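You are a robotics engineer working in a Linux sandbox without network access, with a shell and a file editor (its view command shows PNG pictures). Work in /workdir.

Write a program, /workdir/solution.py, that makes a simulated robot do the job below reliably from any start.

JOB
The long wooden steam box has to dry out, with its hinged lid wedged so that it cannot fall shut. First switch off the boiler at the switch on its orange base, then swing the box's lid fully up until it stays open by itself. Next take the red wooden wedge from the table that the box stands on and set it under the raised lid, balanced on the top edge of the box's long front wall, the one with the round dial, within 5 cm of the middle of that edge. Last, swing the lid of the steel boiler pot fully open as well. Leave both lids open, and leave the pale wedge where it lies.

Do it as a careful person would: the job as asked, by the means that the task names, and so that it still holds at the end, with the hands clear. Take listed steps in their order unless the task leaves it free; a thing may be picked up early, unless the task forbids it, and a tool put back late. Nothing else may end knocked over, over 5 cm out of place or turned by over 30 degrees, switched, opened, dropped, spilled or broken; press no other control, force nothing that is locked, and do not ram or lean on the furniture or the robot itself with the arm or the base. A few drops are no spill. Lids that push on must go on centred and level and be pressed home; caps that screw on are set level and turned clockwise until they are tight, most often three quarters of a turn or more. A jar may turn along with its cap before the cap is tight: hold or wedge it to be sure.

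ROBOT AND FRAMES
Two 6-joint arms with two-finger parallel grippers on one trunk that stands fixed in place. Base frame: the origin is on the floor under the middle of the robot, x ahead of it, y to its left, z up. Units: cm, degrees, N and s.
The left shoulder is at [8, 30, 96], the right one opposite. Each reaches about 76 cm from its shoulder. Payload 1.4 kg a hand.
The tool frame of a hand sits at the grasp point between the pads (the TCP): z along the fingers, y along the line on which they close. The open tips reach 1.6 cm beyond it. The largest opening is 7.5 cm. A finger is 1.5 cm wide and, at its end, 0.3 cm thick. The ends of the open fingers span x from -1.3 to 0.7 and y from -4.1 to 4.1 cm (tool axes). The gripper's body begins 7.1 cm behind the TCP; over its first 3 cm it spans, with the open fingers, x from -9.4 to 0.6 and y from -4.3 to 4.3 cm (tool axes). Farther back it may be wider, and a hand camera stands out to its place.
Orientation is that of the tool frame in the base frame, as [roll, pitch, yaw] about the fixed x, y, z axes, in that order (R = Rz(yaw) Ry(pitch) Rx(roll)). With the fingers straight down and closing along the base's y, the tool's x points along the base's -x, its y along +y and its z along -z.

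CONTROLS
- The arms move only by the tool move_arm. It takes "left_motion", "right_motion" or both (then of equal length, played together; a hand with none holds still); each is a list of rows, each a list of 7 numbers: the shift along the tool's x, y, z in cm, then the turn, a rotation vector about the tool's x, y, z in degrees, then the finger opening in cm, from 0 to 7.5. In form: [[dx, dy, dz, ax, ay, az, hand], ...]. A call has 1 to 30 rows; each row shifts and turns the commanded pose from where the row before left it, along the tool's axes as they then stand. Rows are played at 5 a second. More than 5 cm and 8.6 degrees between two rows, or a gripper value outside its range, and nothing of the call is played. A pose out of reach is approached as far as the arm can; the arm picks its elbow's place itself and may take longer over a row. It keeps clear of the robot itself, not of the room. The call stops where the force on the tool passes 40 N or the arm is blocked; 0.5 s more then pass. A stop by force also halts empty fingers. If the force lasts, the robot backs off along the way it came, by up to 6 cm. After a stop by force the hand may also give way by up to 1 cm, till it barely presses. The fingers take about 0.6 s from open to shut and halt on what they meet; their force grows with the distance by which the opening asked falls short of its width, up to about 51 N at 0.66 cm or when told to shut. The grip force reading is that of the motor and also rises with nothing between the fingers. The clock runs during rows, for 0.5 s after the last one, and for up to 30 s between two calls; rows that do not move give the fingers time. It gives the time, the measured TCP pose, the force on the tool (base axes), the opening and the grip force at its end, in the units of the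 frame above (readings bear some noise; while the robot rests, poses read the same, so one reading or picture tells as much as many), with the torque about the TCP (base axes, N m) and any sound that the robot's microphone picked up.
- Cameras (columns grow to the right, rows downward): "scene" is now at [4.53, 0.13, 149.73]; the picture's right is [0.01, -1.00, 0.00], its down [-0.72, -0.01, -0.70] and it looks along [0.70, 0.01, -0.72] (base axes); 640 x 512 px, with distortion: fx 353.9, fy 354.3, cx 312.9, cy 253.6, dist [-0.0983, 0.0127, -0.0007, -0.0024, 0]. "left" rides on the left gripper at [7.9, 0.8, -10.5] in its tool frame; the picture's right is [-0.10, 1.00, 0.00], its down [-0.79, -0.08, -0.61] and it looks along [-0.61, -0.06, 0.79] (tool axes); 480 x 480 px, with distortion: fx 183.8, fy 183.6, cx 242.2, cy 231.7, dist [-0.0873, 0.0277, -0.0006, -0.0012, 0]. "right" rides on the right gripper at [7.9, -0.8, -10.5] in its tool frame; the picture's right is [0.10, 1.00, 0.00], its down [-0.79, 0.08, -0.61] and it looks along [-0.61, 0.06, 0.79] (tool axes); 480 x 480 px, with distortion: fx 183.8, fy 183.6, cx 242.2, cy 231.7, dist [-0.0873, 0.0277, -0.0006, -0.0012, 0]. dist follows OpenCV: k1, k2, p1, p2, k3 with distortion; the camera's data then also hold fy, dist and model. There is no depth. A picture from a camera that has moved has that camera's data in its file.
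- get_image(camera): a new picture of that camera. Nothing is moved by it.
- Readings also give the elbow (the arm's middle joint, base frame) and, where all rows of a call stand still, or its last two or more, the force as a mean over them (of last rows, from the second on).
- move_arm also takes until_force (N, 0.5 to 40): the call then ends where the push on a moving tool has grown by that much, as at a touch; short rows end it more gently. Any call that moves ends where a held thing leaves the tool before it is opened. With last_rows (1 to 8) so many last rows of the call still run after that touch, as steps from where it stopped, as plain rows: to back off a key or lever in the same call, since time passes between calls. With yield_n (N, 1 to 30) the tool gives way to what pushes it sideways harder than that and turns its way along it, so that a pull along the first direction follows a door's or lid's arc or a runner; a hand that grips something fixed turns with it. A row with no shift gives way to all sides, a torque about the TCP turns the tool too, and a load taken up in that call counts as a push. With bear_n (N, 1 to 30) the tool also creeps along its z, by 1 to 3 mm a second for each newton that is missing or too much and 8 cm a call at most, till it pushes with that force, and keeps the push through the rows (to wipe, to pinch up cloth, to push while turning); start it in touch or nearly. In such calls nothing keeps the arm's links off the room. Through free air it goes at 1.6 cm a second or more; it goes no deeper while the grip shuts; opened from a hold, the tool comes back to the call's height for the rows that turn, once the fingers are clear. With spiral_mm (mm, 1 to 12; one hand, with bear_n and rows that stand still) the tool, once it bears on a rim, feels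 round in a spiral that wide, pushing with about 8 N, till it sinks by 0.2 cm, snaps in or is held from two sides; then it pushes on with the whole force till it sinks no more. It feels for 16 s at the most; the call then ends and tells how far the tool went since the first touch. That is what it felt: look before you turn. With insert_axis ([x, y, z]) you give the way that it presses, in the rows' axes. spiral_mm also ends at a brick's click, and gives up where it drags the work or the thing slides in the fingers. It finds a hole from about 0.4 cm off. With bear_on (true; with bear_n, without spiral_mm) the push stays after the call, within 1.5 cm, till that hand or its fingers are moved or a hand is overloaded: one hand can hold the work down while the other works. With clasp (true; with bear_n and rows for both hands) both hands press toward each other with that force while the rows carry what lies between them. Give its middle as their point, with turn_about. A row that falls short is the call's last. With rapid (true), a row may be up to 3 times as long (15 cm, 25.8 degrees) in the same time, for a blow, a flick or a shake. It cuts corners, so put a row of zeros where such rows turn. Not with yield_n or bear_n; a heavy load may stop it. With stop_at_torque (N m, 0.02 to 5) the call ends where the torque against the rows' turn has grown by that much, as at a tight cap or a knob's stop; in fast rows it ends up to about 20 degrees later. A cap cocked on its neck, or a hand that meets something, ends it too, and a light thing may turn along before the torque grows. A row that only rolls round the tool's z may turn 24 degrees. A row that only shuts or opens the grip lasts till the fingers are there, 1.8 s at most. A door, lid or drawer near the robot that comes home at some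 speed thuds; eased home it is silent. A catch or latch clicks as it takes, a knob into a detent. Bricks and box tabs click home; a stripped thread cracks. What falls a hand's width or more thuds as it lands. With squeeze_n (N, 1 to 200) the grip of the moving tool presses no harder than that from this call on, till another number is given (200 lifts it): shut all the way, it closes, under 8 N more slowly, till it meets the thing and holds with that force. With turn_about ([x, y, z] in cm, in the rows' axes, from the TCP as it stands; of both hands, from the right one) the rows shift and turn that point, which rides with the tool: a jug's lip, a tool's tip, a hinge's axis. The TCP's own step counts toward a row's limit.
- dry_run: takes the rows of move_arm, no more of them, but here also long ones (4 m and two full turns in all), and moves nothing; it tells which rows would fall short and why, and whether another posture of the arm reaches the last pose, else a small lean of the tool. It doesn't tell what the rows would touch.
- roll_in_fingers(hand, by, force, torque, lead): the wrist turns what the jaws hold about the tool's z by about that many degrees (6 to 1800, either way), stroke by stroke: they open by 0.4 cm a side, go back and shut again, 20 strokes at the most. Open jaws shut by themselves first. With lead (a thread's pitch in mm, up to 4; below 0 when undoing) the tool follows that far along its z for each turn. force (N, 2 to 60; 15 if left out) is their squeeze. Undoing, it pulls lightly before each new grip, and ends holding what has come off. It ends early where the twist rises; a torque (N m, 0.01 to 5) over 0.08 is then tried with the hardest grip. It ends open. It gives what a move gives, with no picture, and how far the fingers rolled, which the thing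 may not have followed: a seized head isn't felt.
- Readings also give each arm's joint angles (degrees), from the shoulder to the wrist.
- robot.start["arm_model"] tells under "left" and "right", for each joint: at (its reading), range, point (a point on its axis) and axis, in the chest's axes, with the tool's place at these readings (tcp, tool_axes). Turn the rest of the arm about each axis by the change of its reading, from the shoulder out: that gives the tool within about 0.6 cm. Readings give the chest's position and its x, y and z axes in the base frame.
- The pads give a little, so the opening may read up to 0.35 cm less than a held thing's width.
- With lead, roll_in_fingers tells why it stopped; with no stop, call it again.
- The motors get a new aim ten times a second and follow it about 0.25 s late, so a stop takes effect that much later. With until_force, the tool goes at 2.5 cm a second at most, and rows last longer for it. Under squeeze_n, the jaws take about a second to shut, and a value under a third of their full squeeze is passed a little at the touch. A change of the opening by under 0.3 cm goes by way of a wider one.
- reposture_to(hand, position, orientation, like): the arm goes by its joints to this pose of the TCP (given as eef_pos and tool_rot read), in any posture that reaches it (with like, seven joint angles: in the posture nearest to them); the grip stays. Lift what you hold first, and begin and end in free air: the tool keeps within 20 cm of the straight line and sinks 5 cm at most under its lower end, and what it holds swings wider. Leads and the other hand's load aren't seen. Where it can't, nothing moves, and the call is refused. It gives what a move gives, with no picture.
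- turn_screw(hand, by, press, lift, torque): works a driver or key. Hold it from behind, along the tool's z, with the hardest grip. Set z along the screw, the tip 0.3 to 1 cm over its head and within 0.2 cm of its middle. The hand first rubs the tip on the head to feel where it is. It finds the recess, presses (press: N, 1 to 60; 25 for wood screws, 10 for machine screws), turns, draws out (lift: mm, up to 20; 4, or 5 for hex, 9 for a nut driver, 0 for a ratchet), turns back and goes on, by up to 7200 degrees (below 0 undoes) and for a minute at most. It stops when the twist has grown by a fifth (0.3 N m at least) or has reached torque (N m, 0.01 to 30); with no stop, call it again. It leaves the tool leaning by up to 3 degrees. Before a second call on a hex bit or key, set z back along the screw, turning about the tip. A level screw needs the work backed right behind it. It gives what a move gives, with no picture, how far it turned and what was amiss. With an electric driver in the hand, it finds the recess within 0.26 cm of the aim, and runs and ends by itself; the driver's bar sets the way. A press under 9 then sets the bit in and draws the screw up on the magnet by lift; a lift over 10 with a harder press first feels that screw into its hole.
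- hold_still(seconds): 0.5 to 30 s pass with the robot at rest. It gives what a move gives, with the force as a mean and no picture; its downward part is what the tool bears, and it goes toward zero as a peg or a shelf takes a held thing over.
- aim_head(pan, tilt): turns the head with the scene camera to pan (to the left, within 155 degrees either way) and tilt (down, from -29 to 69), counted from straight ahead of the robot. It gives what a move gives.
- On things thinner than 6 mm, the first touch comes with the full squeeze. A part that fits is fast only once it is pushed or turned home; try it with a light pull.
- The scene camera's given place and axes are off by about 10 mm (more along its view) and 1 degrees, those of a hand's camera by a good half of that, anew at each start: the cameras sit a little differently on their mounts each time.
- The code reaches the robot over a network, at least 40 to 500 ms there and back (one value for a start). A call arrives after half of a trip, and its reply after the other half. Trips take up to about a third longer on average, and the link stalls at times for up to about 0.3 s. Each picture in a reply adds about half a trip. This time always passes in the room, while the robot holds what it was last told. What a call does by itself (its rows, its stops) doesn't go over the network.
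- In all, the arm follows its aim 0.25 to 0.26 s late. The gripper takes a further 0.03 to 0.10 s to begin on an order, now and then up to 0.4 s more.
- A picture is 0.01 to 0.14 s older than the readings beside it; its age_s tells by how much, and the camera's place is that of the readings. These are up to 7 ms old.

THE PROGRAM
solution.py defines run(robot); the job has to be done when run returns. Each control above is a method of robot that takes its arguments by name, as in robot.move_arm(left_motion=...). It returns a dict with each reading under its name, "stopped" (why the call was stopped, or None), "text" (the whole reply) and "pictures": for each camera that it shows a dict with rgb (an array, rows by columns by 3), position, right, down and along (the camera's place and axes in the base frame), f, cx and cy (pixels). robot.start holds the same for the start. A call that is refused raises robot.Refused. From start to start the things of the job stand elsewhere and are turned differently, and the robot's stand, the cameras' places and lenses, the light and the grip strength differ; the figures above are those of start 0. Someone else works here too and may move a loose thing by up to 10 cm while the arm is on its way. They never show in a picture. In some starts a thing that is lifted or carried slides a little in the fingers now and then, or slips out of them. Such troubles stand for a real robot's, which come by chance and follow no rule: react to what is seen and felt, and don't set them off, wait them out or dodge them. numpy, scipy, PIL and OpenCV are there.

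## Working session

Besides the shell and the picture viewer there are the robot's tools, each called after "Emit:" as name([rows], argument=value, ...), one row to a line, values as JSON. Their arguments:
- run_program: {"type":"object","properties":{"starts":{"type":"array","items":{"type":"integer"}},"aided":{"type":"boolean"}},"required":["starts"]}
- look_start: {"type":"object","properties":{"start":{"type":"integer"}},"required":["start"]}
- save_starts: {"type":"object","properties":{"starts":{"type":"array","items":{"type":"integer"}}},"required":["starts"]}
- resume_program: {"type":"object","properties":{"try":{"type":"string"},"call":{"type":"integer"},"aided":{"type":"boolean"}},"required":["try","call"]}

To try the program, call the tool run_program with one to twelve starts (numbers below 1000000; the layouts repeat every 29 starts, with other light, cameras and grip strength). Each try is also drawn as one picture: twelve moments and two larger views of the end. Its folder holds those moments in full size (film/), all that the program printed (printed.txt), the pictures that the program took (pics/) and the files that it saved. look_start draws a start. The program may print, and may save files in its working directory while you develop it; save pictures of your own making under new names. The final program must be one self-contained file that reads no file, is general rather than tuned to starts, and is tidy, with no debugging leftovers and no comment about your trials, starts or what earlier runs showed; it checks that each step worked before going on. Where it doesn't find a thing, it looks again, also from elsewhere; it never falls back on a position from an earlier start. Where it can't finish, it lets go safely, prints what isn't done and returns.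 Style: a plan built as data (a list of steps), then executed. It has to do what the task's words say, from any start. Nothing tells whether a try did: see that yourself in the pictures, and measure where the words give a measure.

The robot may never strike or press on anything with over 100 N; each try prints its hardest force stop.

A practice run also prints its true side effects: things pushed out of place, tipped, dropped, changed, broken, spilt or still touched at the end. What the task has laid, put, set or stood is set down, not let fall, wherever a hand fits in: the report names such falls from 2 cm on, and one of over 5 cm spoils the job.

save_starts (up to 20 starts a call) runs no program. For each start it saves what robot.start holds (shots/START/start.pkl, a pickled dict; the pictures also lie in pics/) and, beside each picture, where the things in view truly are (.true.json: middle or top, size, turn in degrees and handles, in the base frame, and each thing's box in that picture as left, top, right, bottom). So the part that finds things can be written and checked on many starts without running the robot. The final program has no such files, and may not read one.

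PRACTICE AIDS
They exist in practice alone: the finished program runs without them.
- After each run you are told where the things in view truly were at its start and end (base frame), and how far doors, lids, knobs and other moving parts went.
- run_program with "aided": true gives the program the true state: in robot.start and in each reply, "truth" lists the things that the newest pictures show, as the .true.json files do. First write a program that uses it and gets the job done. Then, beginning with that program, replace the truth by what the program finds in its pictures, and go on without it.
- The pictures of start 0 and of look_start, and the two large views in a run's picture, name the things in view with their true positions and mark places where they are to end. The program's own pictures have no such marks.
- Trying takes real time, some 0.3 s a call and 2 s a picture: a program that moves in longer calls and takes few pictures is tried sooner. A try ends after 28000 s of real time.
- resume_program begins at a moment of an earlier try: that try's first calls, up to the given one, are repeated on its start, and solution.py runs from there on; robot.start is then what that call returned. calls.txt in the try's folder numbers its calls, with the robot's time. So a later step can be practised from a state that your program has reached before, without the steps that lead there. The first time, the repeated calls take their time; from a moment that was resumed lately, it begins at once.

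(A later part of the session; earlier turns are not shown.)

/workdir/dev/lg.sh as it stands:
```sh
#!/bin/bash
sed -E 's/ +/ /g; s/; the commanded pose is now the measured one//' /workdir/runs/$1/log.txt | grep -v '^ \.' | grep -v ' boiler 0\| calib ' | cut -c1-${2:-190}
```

```bash
cd /workdir/dev; cat cell.py; ./lg.sh 015_start7 200
```

```text
# ------------------------------------------------------------ the work cell

Wedge = namedtuple("Wedge", "shape pose")


class Cell:
    """The robot, and what it knows so far of the things before it."""

    def __init__(self, robot):
        self.robot, self.readings = robot, robot.start
        self.box = np.eye(4)     # in the base frame
        self.boiler = np.eye(4)  # like all else, in the box's frame
        self.switch = SWITCH_ON
        self.angles = {BOX_LID: 0.0, POT_LID: 0.0}
        self.wedge = None
        self.hands = [Hand(self, side) for side in ("left", "right")]
        self.hand = self.hands[0]

    def call(self, control, **arguments):
        try:
            self.readings = getattr(self.robot, control)(**arguments)
        except self.robot.Refused as refusal:
            raise Failed(f"{control} was refused: {refusal}") from refusal
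        called(self)  #D
        return self.readings

    def frame(self, lid):
        return self.boiler if lid is POT_LID else np.eye(4)

    def lid_solids(self, lid):
        return moved(lid.solids, self.frame(lid) @ lid.swing(self.angles[lid]))

    def box_solids(self):
        return BOX + self.lid_solids(BOX_LID)

    def boiler_solids(self):
        return moved(BOILER + [lever(self.switch)], self.boiler) + self.lid_solids(POT_LID)

    def solids(self):
        return self.box_solids() + self.boiler_solids()

    # -- looking

    def scene(self):
        view = View(self.robot.get_image(camera="scene")["pictures"]["scene"])
        view.blockers = [solid.moved(inv(view.pose)) for hand in self.hands for solid in hand.solids()]
        return view

    def overview(self):
        """A picture from the head, and where it was taken from."""
        view = self.scene()
        camera, score = find_camera(view, self.solids(), inv(self.box) @ view.pose, 1.3, 1.3)
        note('overview', keep('scene', view, self.solids(), camera), round(score, 2))  #D
        if score < 0.4:
            raise Failed("the head's camera does not make out the bench")
        return view, camera

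    def fit_boiler(self, view, camera, shift, turn):
        motion, score = register(view, self.boiler_solids(), camera, self.boiler[:3, 3],
                                 (shift, shift, 0), (0, 0, turn), self.box_solids(), wide=shift > 1)
        self.boiler = motion @ self.boiler
        note('boiler', round(score, 2), self.boiler[:2, 3], rotvec(self.boiler[:3, :3])[2:])  #D
        return score

    def look(self, held=None):
        """A picture from the working hand, and where it was taken from. The hand learns from it."""
        hand = self.hand
        view = hand.picture()
        if held:
            view.blockers.append(held.shape.moved(inv(hand.mount) @ held.pose))
        fits = []
        for shift, turn in [(0.35, 0.9)] * bool(hand.sightings) + [(1.3, 2.5), (2, 4)]:
            camera, score = find_camera(view, self.solids(), hand.pose @ hand.mount, shift, turn)
            fits.append((camera, score - 0.07 * len(fits)))
            if score > 0.5:
                break
        camera, score = max(fits, key=lambda fit: fit[1])
        note('look', keep(hand.side, view, self.solids(), camera), [round(f[1], 2) for f in fits], difference(camera @ inv(hand.mount), hand.pose))  #D
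        if score < 0.3:
            raise Failed(f"the {hand.side} camera does not make out the bench")
        hand.learn(camera)
        if gap(camera[None, :3, 3], self.boiler_solids()) < gap(camera[None, :3, 3], BOX[:1]) + 5:
            self.fit_boiler(view, camera, 0.2, 0.7)
        return view, camera

    def glance(self):
        """Like look, for places too near to show much of the bench: the hand is trusted to know where it is."""
        return self.hand.picture(), self.hand.pose @ self.hand.mount

    def sights(self):
        """A look from the working hand, then one from the head; one that shows too little is left out."""
        for source in (self.look, self.overview):
            with contextlib.suppress(Failed):
                yield source()

    # -- getting about

    def nearest_hands(self, place):
        return sorted(self.hands, key=lambda hand: np.linalg.norm(hand.arm.points[1] - apply(self.box, place)))

    def choose(self, place, ways):
        """Set a hand to work at a place. `ways` yields (way, its poses); the first within reach is returned."""
        trunk = [TRUNK.moved(inv(self.box))]
        for hand in self.nearest_hands(place):
            n = 0  #D
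            for way, poses in ways(self, hand):
                n += 1  #D
                route = hand.route(poses)
                if route and all(hand.clearance(q, trunk) > 0 for q in route):
                    note('chose', hand.side, n, np.min(route, 0).round(), np.max(route, 0).round())  #D
                    if hand is not self.hand:
                        self.rest()
                        self.hand = hand
                        self.look()
                    return way
        raise Failed("neither hand reaches there")

    def travel(self, goal):
        """Bring the working hand to a pose through free air, by a detour if need be."""
        hand, ends = self.hand, (self.hand.pose, goal)
        hand.regain_aim()
        obstacles = self.solids() + [TRUNK.moved(inv(self.box))]
        obstacles += [s.moved(inv(self.box)) for other in self.hands if other is not hand for s in other.solids()]
        if self.wedge:
            obstacles.append(self.wedge.shape.moved(self.wedge.pose))
        for shift in DETOURS:
            route = hand.route([hand.within_reach(pose(p=shift) @ end) for end in ends if any(shift)] + [goal])
            if route:
                gaps = [hand.clearance(q, obstacles) for a, b in zip([hand.aim] + route, route)
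                        for q in np.linspace(a, b, 2 + int(np.abs(b - a).max() / 4))]
                if min(gaps) > min(3, gaps[0], gaps[-1]) - 0.4:
                    note('travel', shift, np.array([gaps[0], min(gaps), gaps[-1]]))  #D
                    return hand.play(route)
        raise Failed(f"the {hand.side} hand has no free way")

    def rest(self):
        """Draw the working hand back to its own side, clear of everything."""
        if np.abs(self.hand.aim - self.hand.arm.home).max() > 1:
            self.travel(inv(self.box) @ pose(attitude(20), (33, 30 * self.hand.outward, 98)))


DETOURS = [(0, 0, 0), (-3, 0, 3), (0, 0, 7), (-7, 0, 0), (-7, 0, 9), (0, 0, 15), (-14, 0, 4)]


def find_bench(cell, view):
    """Place the box and the boiler from a picture of the head's camera. Returns whether both were seen."""
    cell.boiler = pose(p=BOILER_SIDE)
    solids, guesses = cell.solids(), []
    for hues, mark in ((YELLOWS, LABEL), (ORANGES, apply(cell.boiler, BOILER_FACE))):
        for pixels in view.blobs(hues, 25):
            spot = view.at_height(pixels, view.pose, TABLE_HEIGHT + mark[2]).mean(0)
            if np.linalg.norm(spot[:2]) < 100:
                bearing = math.degrees(math.atan2(spot[1], spot[0]))
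                boxes = [pose(rot(Z, bearing + turn), spot) @ pose(p=-mark) for turn in range(-72, 73, 6)]
                guesses.append(max(((Outline(view, solids, inv(box) @ view.pose, 8).score(7), inv(box) @ view.pose)
                                    for box in boxes), key=lambda guess: guess[0]))
    fits = []
    for _, camera in sorted(guesses, key=lambda guess: -guess[0])[:4]:
        motion, _ = register(view, solids, camera, np.array([5, -10, 8]), (2.5, 2.5, 1), (1, 1, 4))
        fits.append(find_camera(view, cell.box_solids() + moved(cell.boiler_solids(), np.eye(4), False),
                                inv(motion) @ camera, 1, 1))
        if fits[-1][1] > 0.65:
            break
    camera, score = max(fits, key=lambda fit: fit[1], default=(None, 0))
    note('bench', [round(g[0], 2) for g in guesses], [round(f[1], 2) for f in fits])  #D
    if score < 0.5:
        return False
    box = view.pose @ inv(camera)
    cell.box = pose(rot(Z, math.degrees(math.atan2(box[1, 0], box[0, 0]))), (*box[:2, 3], TABLE_HEIGHT))
    return cell.fit_boiler(view, camera, 3, 6) > 0.4


def spot_wedge(cell, view, camera):
    """The red wedge in a picture, on whichever surface of the bench it lies; else None."""
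    solids, best, best_merit = cell.solids(), None, 0.0
    for pixels in view.blobs(REDS, 40):
        pixels = pixels[::1 + len(pixels) // 400]
        rays = view.rays(pixels) @ camera[:3, :3].T
        depth = cast(solids, camera[:3, 3], rays)[0]
        for level, area, tilt in SURFACES:
            points = view.at_height(pixels, camera, level + 1)
            middle = points.mean(0)
            spread, axes = np.linalg.eigh(np.cov(points[:, :2].T))
            hidden = np.mean(depth < np.linalg.norm(points - camera[:3, 3], axis=1) - 1)
            if area.distance(middle[None])[0] > 2 or hidden > 0.4 or not 1.1 < math.sqrt(spread[1]) < 5:
                continue
            heading = math.degrees(math.atan2(-axes[0, 1], axes[1, 1]))
            for shape, end in itertools.product(WEDGE_LYING, (0, 180)):
                guess = pose(rot(Z, heading + end), (*middle[:2], level)) @ pose(p=(0, 0.8, 0))
                motion, score = register(view, [shape.moved(guess)], camera, middle,
                                         (1.2, 1.2, 0.1 + 0.05 * tilt), (tilt, tilt, 8), solids)
                covered = np.isfinite(shape.moved(motion @ guess).hit(camera[:3, 3], rays)[0]).mean()
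                quiet('wedge?', level, WEDGE_LYING.index(shape), end, round(score, 2), round(covered, 2))  #D
                if score > 0.4 and covered > 0.6 and score + covered > best_merit:
                    best, best_merit = Wedge(shape, motion @ guess), score + covered
    if best: note('wedge', keep('wedge', view, [best.shape.moved(best.pose)] + moved(solids, np.eye(4), False), camera), round(best_merit, 2), WEDGE_LYING.index(best.shape), best.pose[:3, 3], rotvec(best.pose[:3, :3]), 'true', true_wedge())  #D
    return best


def seen_wedge(cell):
    return next(filter(None, (spot_wedge(cell, *sight) for sight in cell.sights())), None)
 0.0 c0 == find the steam box and the boiler
 0.0 c0 bench [0.79, 0.56] [0.76]
 0.0 c0 look #0 [0.74] [ 0.36 -0.54 0.01 -1.37 -3.96 -0.71]
 0.0 c0 == switch off the boiler
 0.0 c0 chose right 1 [ 3. 4. 133. -27. 92. 2.] [ 4. 27. 141. -10. 92. 2.]
 0.0 c0 look #1 [0.75] [ 0.57 -0.2 -0.04 -1.02 -3.46 2.67]
 0.0 c0 travel (0, 0, 0) [5.15 4.92 5.19]
 8.2 c1 look #2 [0.79] [-0.29 -0.04 0.14 0.03 0.02 -0.07]
 11.1 c2 look #3 [0.71] [-0.06 0.13 0.04 -0.1 0.16 0.08]
 13.3 c3 settled [ 0.14 0.03 0.06 0.02 -0.33 0.2 ] dq [-0.19 0.62 -0.39 -0.39 -0.2 -0.16]
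 15.7 c4 press 1.6 1 [-0.11 0.08 1.75 -0.07 0.17 0.24] 36.3 [-0.1, 0.0, 3.0]
 16.5 c5 press 1.2 1 [-0.17 0.08 1.31 -0.08 0.37 0.24] 27.6 [-1.8, 0.1, 4.6]
 17.3 c6 !! click None
 17.3 c6 press 0.8 1 [-0.36 0.07 0.64 -0.11 0.87 0.24] 0.1 [0.8, 0.3, 2.0]
 20.8 c8 look #4 [0.76] [ 0.01 -0.07 0.03 0.01 -0.15 -0.09]
 20.8 c8 switch -27 0.67
 20.8 c8 == swing the box's lid fully up
 20.8 c8 chose left 3 [ 19. 25. 21. -45. 97. -94.] [ 44. 77. 109. 16. 131. -50.]
 20.8 c8 travel (0, 0, 0) [6.2 6.2 7.96]
 24.7 c9 look #5 [0.75] [-0.02 -0.01 -0.01 0.02 -0.15 -0.01]
 24.7 c9 travel (-3, 0, 3) [6.57 4.89 5.18]
 30.3 c10 look #6 [0.67] [ 0.06 -0.12 0.1 1.04 0.29 0.08]
 32.8 c11 look #7 [0.58] [-0.02 -0.01 -0.03 0.15 0.19 -0.16]
 34.6 c12 settled [-0.04 0.04 -0.14 0.29 0.15 0.14] dq [-0.24 0.44 -0.34 -0.54 -0.59 -0.24]
 36.0 c13 look #8 [0.55] [ 0.1 0.15 -0.06 -0.02 0.71 -0.01]
 37.7 c14 settled [ 0.04 -0.07 0.12 -0.01 -0.23 -0.07] dq [-0.24 0.77 -0.5 -0.36 -0.29 -0.18]
 39.9 c15 lid 0 0.1 -0.0 F 8.9 lag 0.0 [ 0.2 0. -0.1 0.8 -0.6 -0.2] 7.45 [1. 0. 9.] lead 5.8
 41.1 c16 lid 4 3.7 -0.0 F 8.9 lag 0.2 [ 0.1 0.2 -0.3 2. -0.5 -0.4] 7.45 [-3. 5. 11.] lead 5.6
 43.6 c17 lid 22 18.5 -0.0 F 7.5 lag 0.9 [-0.8 0.1 -0.7 3. 1.4 -0.3] 3.87 [ 7. -1. 8.] lead 7.3
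 44.8 c18 lid 26 23.3 -0.0 F 7.9 lag 0.7 [-0.7 0.1 -0.5 3. 1.6 -0.6] 3.87 [ 6. -1. 8.] lead 8.6
 47.5 c19 lid 40 39.7 -0.0 F 8.8 lag -0.2 [ 0. 0.1 0.3 0. -1. 0.2] 7.51 [ 6. -3. 9.] lead 6.7
 48.7 c20 lid 47 47.1 -0.0 F 8.0 lag -0.4 [ 0.2 0.2 0.3 0.3 -0. 0.2] 7.51 [-0. 2. 4.] lead 7.9
 50.6 c21 lid 61 59.8 -0.0 F 6.2 lag 0.2 [-0.2 -0. -0.1 0.7 1.1 -0. ] 7.51 [ 9. -2. 2.] lead 5.9
 51.8 c22 lid 69 67.6 -0.0 F 5.6 lag 0.1 [-0.1 0. 0. -0. 0.4 0.3] 7.51 [ 6. -1. -0.] lead 3.3
 53.0 c23 lid 76 74.8 -0.0 F 4.8 lag 0.1 [-0.2 -0. 0.1 0.2 0.8 -0. ] 7.51 [10. -3. 1.] lead 2.3
 54.3 c24 lid 83 82.4 -0.0 F 4.0 lag 0.1 [-0.2 0. 0.2 0.1 0.7 0.1] 7.51 [11. -2. -0.] lead 1.2
 55.7 c25 lid 90 89.9 -0.0 F 3.1 lag 0.2 [-0.2 -0. 0.2 0.4 0.2 0.1] 7.51 [13. -4. -1.] lead 0.9
 57.1 c26 lid 98 97.6 -0.0 F 2.4 lag 0.2 [-0.2 -0. 0.2 0.2 0.2 0.2] 7.51 [12. -5. 0.] lead 0.9
 58.6 c27 home -0.3 104.0 -0.0 [-0.5 -0.05 0.42 0.07 -0.26 0.42] [15. -5. 0.]
 59.4 c28 home 0 104.7 -0.0 [-0.23 -0.06 0.41 0.18 -0.41 0.04] [ 4. -1. -0.]
 60.3 c29 home 0.2 105.0 -0.0 [-0.05 -0.09 0.39 0.25 -0.12 0.13] [18. -5. 0.]
 62.5 c30 travel (0, 0, 0) [7.69 3.12 6.95]
 65.6 c31 look #9 [0.66] [ 0.04 0.16 -0.04 0.29 -0.1 0.37]
 65.6 c31 angle [87, 74, 62, 59, 58, 56, 55, 47, 39, 31, 25, 16, 12, 11, 12, 12, 15, 19]
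 65.6 c31 == set the red wedge on the box's front wall
 65.6 c31 look #10 [0.66] [-0.04 0.02 -0. 0.16 -0.09 0.27]
 65.6 c31 overview #11 0.71
 65.6 c31 travel (0, 0, 0) [6.99 6.08 9. ]
 70.7 c32 look #12 [0.74] [-0.1 -0.14 0.19 -0.12 -0.48 0.17]
 70.7 c32 wedge #13 1.8 0 [-4.86 15.38 0.06] [-0.09 -0.31 -0.05] true [-4.75 15.35 -0. 0. 0. ]
 70.7 c32 chose left 1 [ 8. 40. 41. 34. 92. -81.] [ 25. 60. 100. 79. 93. -64.]
 73.8 c33 travel (0, 0, 0) [7.9 1.97 1.97]
 75.3 c34 look #14 [0.76] [-0.03 -0.02 0.08 0.17 -0.39 0.15]
 75.3 c34 wedge #15 1.82 0 [-4.86 15.39 0.08] [-0.16 -0.02 0.08] true [-4.75 15.35 -0. 0. 0. ]
 75.3 c34 chose left 1 [ 8. 40. 41. 35. 92. -81.] [ 24. 60. 99. 79. 93. -64.]
 79.3 c35 wedge #16 1.77 0 [-4.88 15.38 0. ] [-0.43 0.14 -0. ] true [-4.75 15.35 -0. 0. 0. ]
 79.3 c35 grasp [-4.99 16.25 2.07] [ 0.07 -0.01 -1. ] 5.0
 82.0 c37 settled [-0.07 -0.06 -0.05 -0.18 0.18 -0.01] dq [-0.1 -0.18 -0.02 0.02 -0.15 0.29]
 83.7 c38 settled [-0.06 0.04 -0.07 0.08 -0.12 -0. ] dq [-0.07 0.78 0.01 -0.11 0.15 0.04]
 83.7 c38 wedge #17 1.64 0 [-4.84 15.26 -0.03] [-0.64 0.12 0.05] true [-4.75 15.35 -0. 0. 0. ]
 86.3 c39 !! None stopped in row 2 (left hand): the held thing left the tool
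 86.3 c39 FAILED set the red wedge on the box's front wall stopped in row 2 (left hand): the held thing left the tool
 89.0 c41 look #18 [0.67] [-0.07 0.12 -0.07 -0.13 0.07 -0.06]
 89.0 c41 wedge #19 1.78 0 [-5. 15.38 0. ] [-0.62 0.15 0.79] true [-4.87 15.35 -0. 1. 0. ]
 89.0 c41 == set the red wedge on the box's front wall
 89.0 c41 look #20 [0.65] [-0. 0.04 -0.01 -0.07 0.02 -0.04]
 89.0 c41 wedge #21 1.76 0 [-5. 15.38 0.01] [-0.59 0.21 0.83] true [-4.87 15.35 -0. 1. 0. ]
 89.0 c41 chose left 1 [-5. 40. 61. 35. 90. 87.] [ 15. 49. 100. 70. 92. 106.]
 94.7 c43 travel (-3, 0, 3) [1.56 1.56 1.96]
101.6 c44 look #22 [0.82] [-0.12 0.08 0.18 0.12 -0.2 0.25]
101.6 c44 wedge #23 1.83 0 [-5.03 15.35 0.16] [-0.2 -0.64 0.45] true [-4.87 15.35 -0. 1. 0. ]
101.6 c44 chose left 1 [ 8. 40. 41. 34. 92. -80.] [ 25. 60. 100. 79. 93. -64.]
```

```bash
cd /workdir/dev; cat geo.py vis.py model.py
```

```text
import contextlib
import copy
import functools
import itertools
import math
from collections import namedtuple

import cv2
import numpy as np
from scipy import ndimage
from scipy.spatial import ConvexHull
from scipy.spatial.transform import Rotation

# ---------------------------------------------------------------- geometry

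X, Y, Z = np.eye(3)


def rot(axis, degrees=1.0):
    return cv2.Rodrigues(np.radians(degrees) * np.asarray(axis, float))[0]


def rotvec(R):
    return np.degrees(Rotation.from_matrix(R).as_rotvec())


def pose(R=None, p=(0, 0, 0)):
    T = np.eye(4)
    T[:3, 3] = p
    if R is not None:
        T[:3, :3] = R
    return T


def inv(T):
    return pose(T[:3, :3].T, -T[:3, :3].T @ T[:3, 3])


def apply(T, points):
    return np.asarray(points, float) @ T[:3, :3].T + T[:3, 3]


def about(point, R):
    """The motion that turns by R about a point."""
    return pose(R, point - R @ np.asarray(point, float))


def raised(T, height):
    return pose(p=height * Z) @ T


def unit(v):
    return v / np.maximum(np.linalg.norm(v, axis=-1, keepdims=True), 1e-9)


def attitude(lean=0.0, roll=0.0, heading=0.0):
    """Fingers down, rolled about their own axis, then leant ahead toward a heading."""
    return rot(Z, heading) @ rot(Y, 180 - lean) @ rot(Z, roll)


class Solid:
    """A convex body. With traced=False it only hides what lies behind it."""

    def __init__(self, corners, colour=None, traced=True):
        self.corners = np.asarray(corners, float)
        self.colour = colour
        self.traced = traced and colour is not None
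        hull = ConvexHull(self.corners)
        self.planes = np.unique(hull.equations.round(5), axis=0)
        normals = hull.equations[:, :3]
        self.edges = np.array([
            [*self.corners[np.delete(hull.simplices[i], k)], normals[i], normals[j]]
            for i, others in enumerate(hull.neighbors) for k, j in enumerate(others)
            if i < j and normals[i] @ normals[j] < 0.99999])

    def moved(self, T, traced=True):
        other = copy.copy(self)
        other.traced = self.traced and traced
        other.corners, other.planes = apply(T, self.corners), self.planes @ inv(T)
        other.edges = np.concatenate([apply(T, self.edges[:, :2]), self.edges[:, 2:] @ T[:3, :3].T], 1)
        return other

    def hit(self, origin, rays):
        """Distance along each ray to the body (inf on a miss) and the normal there."""
        slope = rays @ self.planes[:, :3].T
        slope[np.abs(slope) < 1e-9] = 1e-9
        reach = -(self.planes[:, :3] @ origin + self.planes[:, 3]) / slope
        entries = np.where(slope < 0, reach, -np.inf)
        entry = entries.max(1)
        inside = (entry > 0) & (entry <= np.where(slope > 0, reach, np.inf).min(1))
        return np.where(inside, entry, np.inf), self.planes[entries.argmax(1), :3]

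    def distance(self, points):
        """A lower bound of each point's distance from the body, negative inside."""
        return (points @ self.planes[:, :3].T + self.planes[:, 3]).max(1)


def block(xs, ys, zs, colour=None, traced=True):
    return Solid([(x, y, z) for x in xs for y in ys for z in zs], colour, traced)


def rod(a, b, radius, colour=None, traced=True, sides=16):
    along = unit(np.subtract(b, a))
    first = unit(np.cross(along, np.eye(3)[np.abs(along).argmin()]))
    across = np.array([first, np.cross(along, first)])
    turn = np.linspace(0, 2 * np.pi, sides, endpoint=False)
    ring = radius * np.c_[np.cos(turn), np.sin(turn)] @ across
    return Solid(np.r_[ring + a, ring + b], colour, traced)


def moved(solids, T, traced=True):
    return [solid.moved(T, traced) for solid in solids]


def wireframe(solids, spacing=1.2):
    """Points along the edges of some bodies."""
    return np.concatenate([np.linspace(a, b, 2 + int(np.linalg.norm(b - a) / spacing))
                           for solid in solids for a, b, _, _ in solid.edges])


def gap(points, solids):
    return min(solid.distance(points).min() for solid in solids)

# ------------------------------------------------------------------ vision

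OPPONENT = np.array([[1 / 3, 1 / 3, 1 / 3], [1.2, -1.2, 0], [0.6, 0.6, -1.2]], np.float32)
BACKDROP = (140, 145, 155)
QUARTER_TURN = np.array([[0, 1], [-1, 0]])


class View:
    """One picture with its lens, its reported place and the robot's parts that block it."""

    def __init__(self, picture):
        self.rgb = np.ascontiguousarray(picture["rgb"], np.uint8)
        self.K = np.array([[picture["f"], 0, picture["cx"]],
                           [0, picture.get("fy", picture["f"]), picture["cy"]], [0, 0, 1.0]])
        self.dist = np.array(picture.get("dist", np.zeros(5)), float)
        axes = np.array([picture["right"], picture["down"], picture["along"]]).T
        self.pose = pose(Rotation.from_matrix(axes).as_matrix(), picture["position"])
        self.blockers = []
        smooth = cv2.GaussianBlur(self.rgb.astype(np.float32), (0, 0), 0.7) @ OPPONENT.T
        self.slopes = [cv2.Sobel(smooth, -1, dx, 1 - dx, scale=1 / 8) for dx in (1, 0)]

    def pixels(self, points):
        """Picture coordinates of points given in the camera's frame."""
        depth = np.maximum(points[..., 2], 0.5)
        x, y = points[..., 0] / depth, points[..., 1] / depth
        k1, k2, p1, p2, k3 = self.dist
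        r2 = np.minimum(x * x + y * y, 1.2 * (self.K[0, 2] ** 2 + self.K[1, 2] ** 2) / self.K[0, 0] ** 2)
        radial = 1 + r2 * (k1 + r2 * (k2 + r2 * k3))
        bent = np.stack([x * radial + 2 * p1 * x * y + p2 * (r2 + 2 * x * x),
                         y * radial + 2 * p2 * x * y + p1 * (r2 + 2 * y * y)], -1)
        return bent * self.K.diagonal()[:2] + self.K[:2, 2]

    def rays(self, pixels):
        flat = cv2.undistortPointsIter(np.array(pixels, float).reshape(-1, 1, 2), self.K, self.dist,
                                       None, None, (cv2.TERM_CRITERIA_COUNT, 20, 0))[:, 0]
        return unit(np.c_[flat, np.ones(len(flat))])

    def at_height(self, pixels, camera, z):
        """Where the pixels' rays meet the level z, for a camera at the given pose."""
        rays = self.rays(pixels) @ camera[:3, :3].T
        return camera[:3, 3] + rays * ((z - camera[2, 3]) / np.minimum(rays[:, 2:], -1e-3))

    def blobs(self, hues, least):
        """The pixels of each patch of a colour, given as its lowest and highest hue, saturation and value."""
        hsv = cv2.cvtColor(cv2.GaussianBlur(self.rgb, (0, 0), 0.7), cv2.COLOR_RGB2HSV)
        mask = cv2.morphologyEx(cv2.inRange(hsv, *hues), cv2.MORPH_CLOSE, np.ones((3, 3), np.uint8))
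        count, labels, stats, _ = cv2.connectedComponentsWithStats(mask)
        return [np.argwhere(labels == k)[:, ::-1] for k in range(1, count) if stats[k, cv2.CC_STAT_AREA] >= least]

    def shows(self, points, border=4):
        pixels = self.pixels(points)
        size = np.array(self.rgb.shape[1::-1])
        return ((points[:, 2] > 0.4 * np.linalg.norm(points, axis=1))
                & np.all((pixels > border) & (pixels < size - 1 - border), 1))


def cast(solids, origin, rays):
    """Depth and shaded colour along rays; the colour is NaN on a body without one."""
    depth = np.full(len(rays), np.inf)
    colour = np.tile(np.array(BACKDROP, float), (len(rays), 1))
    for solid in solids:
        reach, normals = solid.hit(origin, rays)
        nearer = reach < depth
        depth[nearer] = reach[nearer]
        colour[nearer] = np.multiply(solid.colour or np.nan, 0.85 + 0.2 * normals[nearer, 2:])
    return depth, colour


class Outline:
    """The edges of some bodies as a camera would see them, with the colour step across each."""

    def __init__(self, view, solids, camera, spacing=5.0, least_step=22):
        self.view, self.camera = view, camera
        eye, to_camera = camera[:3, 3], inv(camera)
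        a, b, n1, n2 = np.concatenate([s.edges for s in solids if s.traced]).transpose(1, 0, 2)
        facing1, facing2 = (((eye - a) * n).sum(1) > 0 for n in (n1, n2))
        drawn = (facing1 != facing2) | (facing1 & ((n1 * n2).sum(1) < 0.7))
        a, b = a[drawn], b[drawn]
        counts = np.ceil(np.linalg.norm(b - a, axis=1) / 0.15).astype(int)
        edge = np.repeat(np.arange(len(a)), counts)
        share = np.concatenate([(np.arange(n) + 0.5) / n for n in counts])
        points = a[edge] + share[:, None] * (b - a)[edge]
        seen = apply(to_camera, points)
        run = view.pixels(apply(to_camera, points + ((b - a) / counts[:, None])[edge])) - view.pixels(seen)
        length = np.linalg.norm(run, axis=1) * view.shows(seen)
        picked = np.diff(np.floor(np.cumsum(length) / spacing), prepend=0) > 0
        points, seen, normals = points[picked], seen[picked], unit(run[picked] @ QUARTER_TURN)
        steps, good = np.zeros((len(points), 3)), np.zeros(len(points), bool)
        if len(points):
            pixels = view.pixels(seen)
            rays = view.rays(np.r_[pixels, pixels + 1.5 * normals, pixels - 1.5 * normals])
            depth, colour = cast(solids, eye, rays @ camera[:3, :3].T)
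            depth = np.minimum(depth, cast(view.blockers, np.zeros(3), rays)[0])[:len(points)]
            _, ahead, behind = np.split(colour, 3)
            steps = np.nan_to_num((ahead - behind) @ OPPONENT.T)
            good = (depth > np.linalg.norm(seen, axis=1) - 0.15) & (np.linalg.norm(steps, axis=1) >= least_step)
        self.points, self.normals, self.steps = points[good], normals[good], steps[good]
        self.pixels = view.pixels(seen[good])

    def __len__(self):
        return len(self.points)

    def slope(self, offsets, directions):
        """How the picture's colour changes at some offsets from each point."""
        where = (self.pixels[:, None] + offsets).astype(np.float32)
        return sum(cv2.remap(image, where, None, cv2.INTER_LINEAR) * directions[:, None, k:k + 1]
                   for k, image in enumerate(self.view.slopes))

    def match(self, offsets):
        """How well the picture shows each edge at some offsets from its place: 0 to 1, and the slope."""
        slope = self.slope(offsets, self.normals)
        size = np.linalg.norm(self.steps, axis=1, keepdims=True)
        along = np.maximum(np.einsum("nkc,nc->nk", slope, self.steps / size), 0)
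        agreement = along / (np.linalg.norm(slope, axis=2) + 1e-6)
        return agreement * along ** 2 / (along ** 2 + (1.5 + 0.06 * size) ** 2), along

    def score(self, slack=1.5):
        """The share of the outline that the picture bears out."""
        if len(self) < 8:
            return 0.0
        offsets = np.arange(-slack, slack + 0.1, 0.75)[:, None] * self.normals[:, None]
        return float(self.match(offsets)[0].max(1).mean())

    def sharpness(self):
        """Like score, but blind to colour, as it has to be for steel that mirrors the room."""
        if len(self) < 30:
            return 0.0
        offsets = np.linspace(-1.5, 1.5, 5)[:, None] * self.normals[:, None]
        across, along = (np.linalg.norm(self.slope(offsets, directions), axis=2)
                         for directions in (self.normals, self.normals @ QUARTER_TURN))
        return float((np.maximum(across - 1.5 * along, 0) / (across + 2)).max(1).mean())

    def nearest_edges(self, span):
        """For each point, the offset along its normal to the likeliest edge, and its weight."""
        offsets = np.arange(-span, span + 0.1, 0.5)
        quality, slope = self.match(offsets[:, None] * self.normals[:, None])
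        peak = (slope[:, 1:-1] > slope[:, :-2]) & (slope[:, 1:-1] >= slope[:, 2:])
        merit = peak * quality[:, 1:-1] * np.exp(-0.5 * (offsets[1:-1] / span) ** 2)
        rows, best = np.arange(len(self)), merit.argmax(1)
        before, at, after = (slope[rows, best + k] for k in range(3))
        between = 0.25 * (before - after) / np.minimum(before - 2 * at + after, -1e-6)
        return offsets[best + 1] + np.clip(between, -0.5, 0.5), merit[rows, best]

    def flow(self, motion, values):
        """Pixels moved for each unit of each of the values that place the bodies."""
        back = inv(self.camera) @ inv(motion(values))
        return np.stack([self.view.pixels(apply(back @ motion(values + 0.01 * e), self.points)) - self.pixels
                         for e in np.eye(len(values))], -1) / 0.01


def search(outline, flow, rng, reach=48, cell=2):
    """Likely placements of an outline, found by annealed sampling from a unit normal prior."""
    ticks = np.arange(-reach, reach + 1, cell)
    grid = np.stack(np.meshgrid(ticks, ticks, indexing="ij"), -1).reshape(-1, 2)
    sharp = outline.match(grid)[0].reshape(len(outline), len(ticks), len(ticks)).astype(np.float32)
    wide = ndimage.gaussian_filter(ndimage.maximum_filter(sharp, (1, 3, 3)), (0, 0.8, 0.8))
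    size = flow.shape[2]
    flat = flow.reshape(-1, size)
    rows = np.arange(len(outline))
    tries = rng.normal(size=(6000, size)) * 1.2
    for table, jitter, kept in ((wide, 3, 300), (wide, 2, 200), (wide + sharp, 1.2, 150),
                                (wide + sharp, 0.7, 100), (wide + sharp, 0.5, 50), (wide + sharp, 0.3, 1)):
        moves = (tries @ flat.T).reshape(len(tries), -1, 2)
        cells = np.clip((moves + reach) / cell + 0.5, 0, len(ticks) - 1).astype(np.int16)
        merit = table[rows, cells[..., 0], cells[..., 1]].mean(1) - 0.002 * (tries ** 2).sum(1)
        best = tries[np.argsort(-merit)[:kept]]
        spread = np.linalg.cholesky(np.linalg.inv(flat.T @ flat / len(outline) / jitter ** 2 + 4 * np.eye(size)))
        tries = np.r_[best, np.repeat(best, 10, 0) + rng.normal(size=(10 * kept, size)) @ spread.T]
    return best[0]


def register(view, solids, camera, centre, shift, turn, fixed=(), wide=True):
    """Fit bodies to a picture.

    They may be off by about `shift` along and `turn` about the axes through `centre`; `fixed`
    bodies stay put as their backdrop. Returns the motion that fits them and the fit's score.
    """
    sigma = np.r_[np.broadcast_to(shift, 3), np.broadcast_to(turn, 3)]

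    def motion(values):
        return pose(p=(values * sigma)[:3]) @ about(centre, rot((values * sigma)[3:]))

    def outline_at(values, spacing):
        back = inv(motion(values))
        return Outline(view, solids + moved(fixed, back, False), back @ camera, spacing)

    values = np.zeros(6)
    spacing = float(np.clip(len(outline_at(values, 4)) / 100, 1.5, 8))
    outline = outline_at(values, spacing)
    if wide and len(outline) >= 8:
        values = search(outline, outline.flow(motion, values), np.random.default_rng(0))
    for span in (6, 4, 3, 2, 2):
        outline = outline_at(values, spacing)
        if len(outline) < 8:
            return np.eye(4), 0.0
        offsets, quality = outline.nearest_edges(span)
        J = np.einsum("nd,ndk->nk", outline.normals, outline.flow(motion, values))
        change = np.zeros(6)
        for _ in range(5):
            weight = 0.5 * quality / (1 + ((offsets - J @ change) / (0.35 * span)) ** 2)
            change = np.linalg.solve((J.T * weight) @ J + np.eye(6), (J.T * weight) @ offsets - values)
        values = values + change
    return motion(values), outline_at(values, spacing).score()


def find_camera(view, solids, guess, shift, turn, wide=True):
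    """The camera's pose in the frame of some bodies, and the fit's score."""
    motion, score = register(view, solids, guess, guess[:3, 3], shift, turn, wide=wide)
    return inv(motion) @ guess, score


# ---------------------------------------------------- the things, in cm
# The box's frame has its origin on the table under the middle of the front wall, x into the box
# and y along it. The boiler's frame has its origin on the table under the pot, x away from the switch.

PINE, PLY, BEECH, TABLE = (240, 215, 180), (200, 160, 115), (235, 175, 115), (220, 190, 150)
YELLOW, WHITE, BLACK, GREY = (250, 215, 40), (255, 255, 255), (35, 32, 32), (55, 55, 58)
ORANGE, RED, PADAUK = (240, 115, 45), (225, 45, 45), (180, 65, 45)
STEEL, DULL_STEEL = (150, 150, 152), (130, 125, 125)
YELLOWS = (19, 125, 110), (30, 255, 255)
ORANGES = (8, 150, 90), (13, 255, 255)
REDS = (0, 130, 50), (9, 255, 255)

TABLE_HEIGHT, TABLE_EDGE = 72.4, -6.1
WALL_HEIGHT, WALL_THICKNESS = 12.6, 1.8
LABEL, BOILER_FACE = np.array([0, 12, 7.6]), np.array([-8, 0, 5.5])
BOILER_SIDE = (12, -41, 0)  # where its short hose has the boiler stand, give or take a few cm
SWITCH_PIVOT, SWITCH_ON, SWITCH_OFF = np.array([-13.0, 0, 4.8]), 23, -27

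BOX = [
    block((0, WALL_THICKNESS), (-26, 26), (0, WALL_HEIGHT), PLY),
    block((22.2, 24), (-26, 26), (0, WALL_HEIGHT), PLY),
    block((1.8, 22.2), (-26, -24.2), (0, WALL_HEIGHT), PLY),
    block((1.8, 22.2), (24.2, 26), (0, WALL_HEIGHT), PLY),
    block((1, 23), (-25, 25), (0, WALL_THICKNESS), PLY, traced=False),
    block((-0.03, 0), (6, 18), (6.36, 8.8), YELLOW),
    block((-0.1, 0), (-22.95, -17.05), (6.25, 9), BLACK),
    rod((0, -11, 7.14), (-1.87, -11, 7.14), 3.2, BLACK, sides=32),
    rod((0, -11, 7.14), (-1.9, -11, 7.14), 3.05, WHITE, sides=32),
    block((TABLE_EDGE, 29), (-54.9, 27.1), (-2.2, 0), TABLE),
]
BOILER = [
    rod((0, 0, 6), (0, 0, 21.5), 7.97, DULL_STEEL, sides=40),
    rod((0, 0, 0.3), (0, 0, 6.3), 9.95, ORANGE, sides=32),
    block((-11.4, -5), (-5.8, 5.8), (0.3, 8.8), ORANGE),
    block((-12.95, -11), (-2.45, 2.45), (1, 8.6), BLACK),
]
# The wedge's frame is on its sole, under its centre of mass, with y toward the thick end.
WEDGE = Solid([(x, y, z) for x in (-1.5, 1.5)
               for y, z in ((3.65, 0), (3.65, 2.2), (-6.35, 0), (-6.35, 0.22))], PADAUK)
WEDGE_LYING = [WEDGE, WEDGE.moved(pose(rot(Z, 5.6) @ rot(Y, 90), (-0.74, 0, 1.5)))]  # flat, or on its side
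# Where it can lie (the table, the front wall, the rack in the box): height, extent and how far out of level.
SURFACES = [(level, block(xs, ys, (level, level + 2)), tilt) for level, xs, ys, tilt in (
    (0, (TABLE_EDGE, 29), (-54.9, 27.1), 1),
    (WALL_HEIGHT, (0.8, 1.0), (-26, 26), 1),
    (3.2, (3, 21), (-23, 23), 10))]


class Lid:
    """A hinged lid with a bar handle, described shut in its owner's frame."""

    def __init__(self, plate, front, underside, hinge, bar, posts, radius, colour, travel, weight, friction,
                 leans, jaws):
        self.front, self.underside, self.radius, self.travel = front, underside, radius, travel
        self.weight, self.friction = weight, friction  # as torques about the hinge, in N cm
        self.leans = leans                             # (angle, lean): keeps the lower finger off the rim
        self.jaws = jaws                               # openings that keep the upper finger off plate and bar
        self.leeway = max(posts - 3.5, 0)              # how far from its middle the bar may be lifted
        self.hinge, self.bar = np.array(hinge, float), np.array(bar, float)
        self.solids = plate + [rod(self.bar - (posts + radius) * Y, self.bar + (posts + radius) * Y, radius, colour)]
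        self.solids += [rod((bar[0], y, underside + 0.3), (bar[0], y, bar[2]), 0.5, colour) for y in (-posts, posts)]

    def swing(self, angle):
        return about(self.hinge, rot(Y, angle))

    def torque(self, angle):
        return self.weight * math.cos(math.radians(angle)) + self.friction


BOX_LID = Lid([block((0, 24), (-26, 26), (12.8, 14.5), PINE)]
              + [block((20.1, 24), (y, y + 5), (14.5, 14.65), STEEL) for y in (-20, 15)],
              front=0, underside=12.7, hinge=(24.35, 0, 14.5), bar=(3.05, 0, 18.1),
              posts=6, radius=0.65, colour=BEECH, travel=105, weight=150, friction=40,
              leans=[(0, 50), (7, 47), (22, 56)], jaws=(3.8, 3.8, 3.8, 3.8, 4.2))
POT_LID = Lid([rod((0, 0, 21.5), (0, 0, 22.1), 8.05, STEEL, sides=40)],
              front=-8.05, underside=21.5, hinge=(8.8, 0, 22.1), bar=(-3.75, 0, 25.4),
              posts=2.45, radius=0.5, colour=BLACK, travel=110, weight=11, friction=6,
              leans=[(0, 42), (15, 33), (26, 44)], jaws=(3.4, 2.7, 2.7, 2.7, 3.1))


def lever(angle):
    return block((-3.5, 0), (-1, 1), (-0.36, 0.36), RED).moved(pose(rot(Y, angle), SWITCH_PIVOT))


TIP, WIDEST = 1.6, 7.5
# Cross-sections of a finger: z, from x, to x, and its inner and outer face.
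FINGER = [(TIP, -0.55, 0.6, 0.02, 0.3), (-0.8, -1.7, 0.6, -0.15, 0.65), (-4.0, -4.2, 0.62, -0.05, 1.82),
          (-7.1, -9.0, 0.62, 0.0, 2.0)]


def fingers(opening, pad=0.0, colour=None, sections=FINGER):
    return [Solid([(x, side * (opening / 2 + y), z + pad) for z, x0, x1, inner, outer in pair
                   for x in (x0 - pad, x1 + pad) for y in (inner - pad, outer + pad)], colour)
            for side in (1, -1) for pair in zip(sections, sections[1:])]


PALM = [block((-9.6, 1), (-4.6, 4.6), (-10, -5.6)), rod((-4.4, 0, -9), (-4.4, 0, -20), 3.6, sides=8)]
HAND_CAMERA = block((6, 11), (-3, 3), (-13.8, -8.8))
TRUNK = block((-20, 11), (-35, 35), (0, 97))
LINK_RADIUS = 4.0


@functools.lru_cache(maxsize=None)
def hand_points(opening):
    return wireframe(fingers(opening) + PALM + [HAND_CAMERA])
```

```bash
cd /workdir/dev; cat debug.py tail.py lg.sh; ls ../runs; for s in 55 2 3 4 5; do echo == $s; ./lg.sh 015_start$s 220 | grep -E "grasp|gripped|in hand|down|released|!!|FAILED"; done
```

```text
import pickle, time
np.set_printoptions(suppress=True, precision=2, linewidth=200)
LOG, PICS, TRUTH, NOW = [], [], {}, [0, 0]
ECHO = False
def note(*a):
    LOG.append('%5.1f c%d ' % tuple(NOW) + ' '.join(str(x) for x in a))
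    if ECHO: print(*a)
def quiet(*a):
    LOG.append('        . ' + ' '.join(str(x) for x in a))
def keep(name, view, solids, camera):
    PICS.append((name, dict(rgb=view.rgb, K=view.K, dist=view.dist, blockers=[s.corners for s in view.blockers]), [(s.corners, s.colour, s.traced) for s in solids], camera))
    return '#%d' % (len(PICS) - 1)
def called(cell):
    r = cell.readings
    NOW[0] = r.get('time_s', 0); NOW[1] += 1
    TRUTH.update({x['name']: x for x in r.get('truth') or []})
    if r.get('heard') or r.get('stopped'): note('!!', r.get('heard'), r.get('stopped'))
def true_now(lid):
    return TRUTH.get('steam box lid' if lid is BOX_LID else 'boiler lid', {}).get('now')
def true_wedge():
    if 'padauk wedge' not in TRUTH or 'steam box lid' not in TRUTH: return None
    c, w = TRUTH['steam box lid'], TRUTH['padauk wedge']
    B = pose(rot(Z, math.degrees(math.atan2(-c['axis'][0], c['axis'][1]))), c['pivot']) @ pose(p=(-24.35, 13, -14.5))
    W = inv(B) @ pose(rot(Z, w['yaw']), w['centre']) @ pose(p=(0, 1.35, -1.1))
    return np.r_[W[:3, 3], rotvec(W[:3, :3])[2], w['tilt']]
def dump():
    open('log.txt', 'w').write('\n'.join(LOG) + '\n')
    pickle.dump(PICS, open('log.pkl', 'wb'))

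_run = run
def run(robot):
    try: _run(robot)
    finally: dump()
#!/bin/bash
sed -E 's/ +/ /g; s/; the commanded pose is now the measured one//' /workdir/runs/$1/log.txt | grep -v '^ \.' | grep -v ' boiler 0\| calib ' | cut -c1-${2:-190}
003_start0
004_start0
005_start0
006_start0
007_start0
008_start0
008_start18
008_start26
009_start1
009_start12
009_start17
009_start47
009_start6
009_start9
010_start12
011_start12
012_start12
012_start17
012_start26
013_start12
013_start18
013_start26
013_start6
014_start1
014_start2
014_start3
014_start4
015_start2
015_start3
015_start4
015_start5
015_start55
015_start7
== 55
 19.0 c6 !! click None
 79.5 c35 grasp [-3.05 19.91 2.35] [ 0.3 -0.01 -0.96] 4.2
 88.5 c42 gripped 3.15 [-2.57 18.35 -0. 1. 2. ]
 95.0 c43 in hand #19 0.56 [-0. -0.2 0.31 -2.16 4.29 0.02] at [ 0.89 0.08 14.98] [ 3.76 -6.3 1.06] true [ 0.83 0.15 15. 1. 7. ] 2.9
 98.0 c45 in hand #21 0.55 [-0.09 0. -0. -0.15 -4.4 -0.45] at [ 0.81 -0.22 13.4 ] [-4.44 -1.55 -0.24] true [ 0.75 0.05 13.4 0. 4. ] 2.9
102.8 c49 down [ 0.03 0.07 0.25 -0.03 -3.99 0.15] [ 0.85 0.25 12.8 0. 5. ] [ 0.08 -0.32 1.06 -0.91 0.07 0.09]
103.8 c50 down [ 0.16 -0.08 0.15 -0. -4.62 0.01] [ 0.95 0.25 12.7 0. 6. ] [ 0.1 -0.23 1.85 -1.27 -0.15 -0.11]
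105.2 c51 down [ 0.24 0.14 0.12 -0.19 -5.09 0.14] [ 0.95 0.25 12.7 0. 6. ] [-0.08 1.59 0.28 -0.18 -0.64 -0.02]
107.6 c53 released [ 0.83 0.25 12.6 1. 0. ]
== 2
 17.1 c5 !! click None
 84.3 c35 grasp [-4.88 23.6 1.92] [ 0.07 -0.01 -1. ] 5.0
 96.8 c44 gripped 2.92 [-4.95 22.65 -0. 0. 1. ]
104.5 c46 in hand #19 0.56 [-0.4 -0.05 0.07 0.64 1.36 0.08] at [ 0.92 -0.4 15.43] [ 1.45 -4.69 0.29] true [ 0.75 0.15 15.3 0. 5. ] 2.92
110.1 c50 in hand #21 0.58 [ 0.24 0.04 -0.1 -1.62 -1.38 -0.16] at [ 0.8 0.34 13.63] [-1.2 -3.59 0.08] true [ 0.65 0.45 13.5 0. 5. ] 2.88
114.7 c53 down [ 0.03 0.13 0.37 0.08 -4.16 0.26] [ 0.85 0.45 12.7 0. 5. ] [ 0.17 -0.32 0.78 -1.11 -0.26 0.07]
116.4 c54 down [-0.03 -0.03 0.28 0.04 -4.25 -0.14] [ 0.85 0.35 12.7 0. 5. ] [ 0.37 0.75 1.35 -1.87 -0.3 -0.12]
117.7 c55 down [ 0.04 0.06 0.16 -0.26 -4.44 0.06] [ 0.85 0.35 12.7 0. 6. ] [ 0.17 1.63 1.28 -2.11 -0.04 0.27]
120.1 c57 released [ 0.95 0.35 12.6 0. 0. ]
== 3
 21.2 c5 !! click None
 91.5 c35 grasp [-4.99 14.21 2.01] [ 0.07 -0.01 -1. ] 5.0
101.1 c40 gripped 2.9 [-4.95 13.35 0.1 0. 4. ]
107.0 c41 in hand #17 0.57 [ 0.07 -0.01 0.2 -1.22 8.59 -0.06] at [ 1.22 -0.14 15.1 ] [ 8.17 -1.29 0.67] true [ 1.15 0.05 15.4 0. 3. ] 2.9
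116.2 c47 in hand #19 0.56 [-0.14 -0.01 -0.29 -0.03 -8.76 0.18] at [ 0.82 -0.06 13.71] [-8.52 0.18 -0.2 ] true [ 0.75 0.45 13.8 0. 7. ] 2.9
124.4 c52 down [ 0.11 -0.02 0.17 -0.27 -0.41 0.05] [ 0.95 0.35 12.7 0. 2. ] [0.06 0.03 0.33 0.15 0.04 0.08]
125.9 c53 down [ 0.05 -0.04 0.05 -0.27 -0.64 0.05] [ 0.95 0.35 12.7 0. 2. ] [0.16 0.98 0.11 0.07 0.12 0.11]
127.2 c54 down [ 0.07 0.03 0.06 -0.23 -0.55 0.15] [ 0.95 0.35 12.7 0. 2. ] [ 0.05 1.78 -0.3 -0.03 -0.06 -0.02]
130.1 c56 released [ 0.95 0.35 12.6 0. 0. ]
== 4
 20.9 c6 !! click None
 90.2 c34 grasp [-5.03 10.69 2.08] [ 0.07 -0.01 -1. ] 5.0
102.8 c41 gripped 2.91 [-5.05 9.85 0.1 0. 4. ]
108.6 c42 in hand #17 0.59 [-0.02 0.02 -0.06 -1.72 0.28 -0.08] at [ 1.04 0.09 15.52] [-0.21 -3.87 0.03] true [ 0.95 0.25 15.3 0. 5. ] 2.91
114.0 c45 in hand #19 0.63 [ 0. 0.01 -0.01 -0.18 0.05 -0.02] at [ 0.94 -0.21 13.37] [-0.17 -0.41 -0. ] true [ 0.95 -0.05 13.2 0. 1. ] 2.91
117.9 c47 down [ 0.01 -0.02 0.2 -0.18 0.12 -0.05] [ 0.85 0.15 12.6 0. 0. ] [ 0.05 -0.15 1.14 -0.49 0.34 0.11]
119.5 c48 down [ 0.02 -0. 0.15 -0.38 -0.34 -0.04] [ 0.85 0.15 12.6 0. 1. ] [ 0.06 0.83 0.62 -0.33 0.53 0.18]
121.3 c49 down [-0.02 -0.01 0.02 -0.2 -0.42 -0.04] [ 0.85 0.15 12.6 0. 1. ] [-0.02 2.21 0.2 -0.36 0.53 0.09]
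124.7 c51 released [ 0.85 0.15 12.6 0. 0. ]
== 5
 18.4 c6 !! click None
 74.7 c33 grasp [-4.95 13.54 2.08] [ 0.07 -0.01 -1. ] 5.0
 85.0 c41 gripped 2.91 [-4.93 12.75 0.1 -1. 5. ]
 90.8 c42 in hand #17 0.55 [ 0.03 0.04 0.05 -2.56 3.99 0.16] at [ 1.12 -0.02 15.31] [ 3.53 -2.54 0.32] true [ 0.95 0.15 15.4 0. 4. ] 2.91
 94.0 c44 in hand #19 0.63 [-0.03 -0.01 -0.19 -0.23 -3.97 0.19] at [ 0.82 -0.05 13.66] [-3.68 -0.22 -0.25] true [ 0.77 0.15 13.6 -1. 3. ] 2.91
 98.3 c47 down [ 0.12 -0.11 0.25 0.03 -0.11 -0.14] [ 0.95 0.15 12.6 0. 1. ] [ 0.07 -0.55 0.63 -0.54 0.13 -0.12]
 99.4 c48 down [ 0.16 0.01 0.17 -0.31 -0.62 0.37] [ 0.95 0.15 12.6 0. 1. ] [-0.07 0.03 0.64 -0.42 0.08 0.05]
101.0 c49 down [ 0.1 -0.11 0.06 -0.3 -0.84 -0.03] [ 0.95 0.15 12.6 0. 1. ] [ 0.07 1.93 -0.08 -0. 0.21 -0.21]
103.3 c51 released [ 0.95 0.15 12.6 0. 0. ]
```

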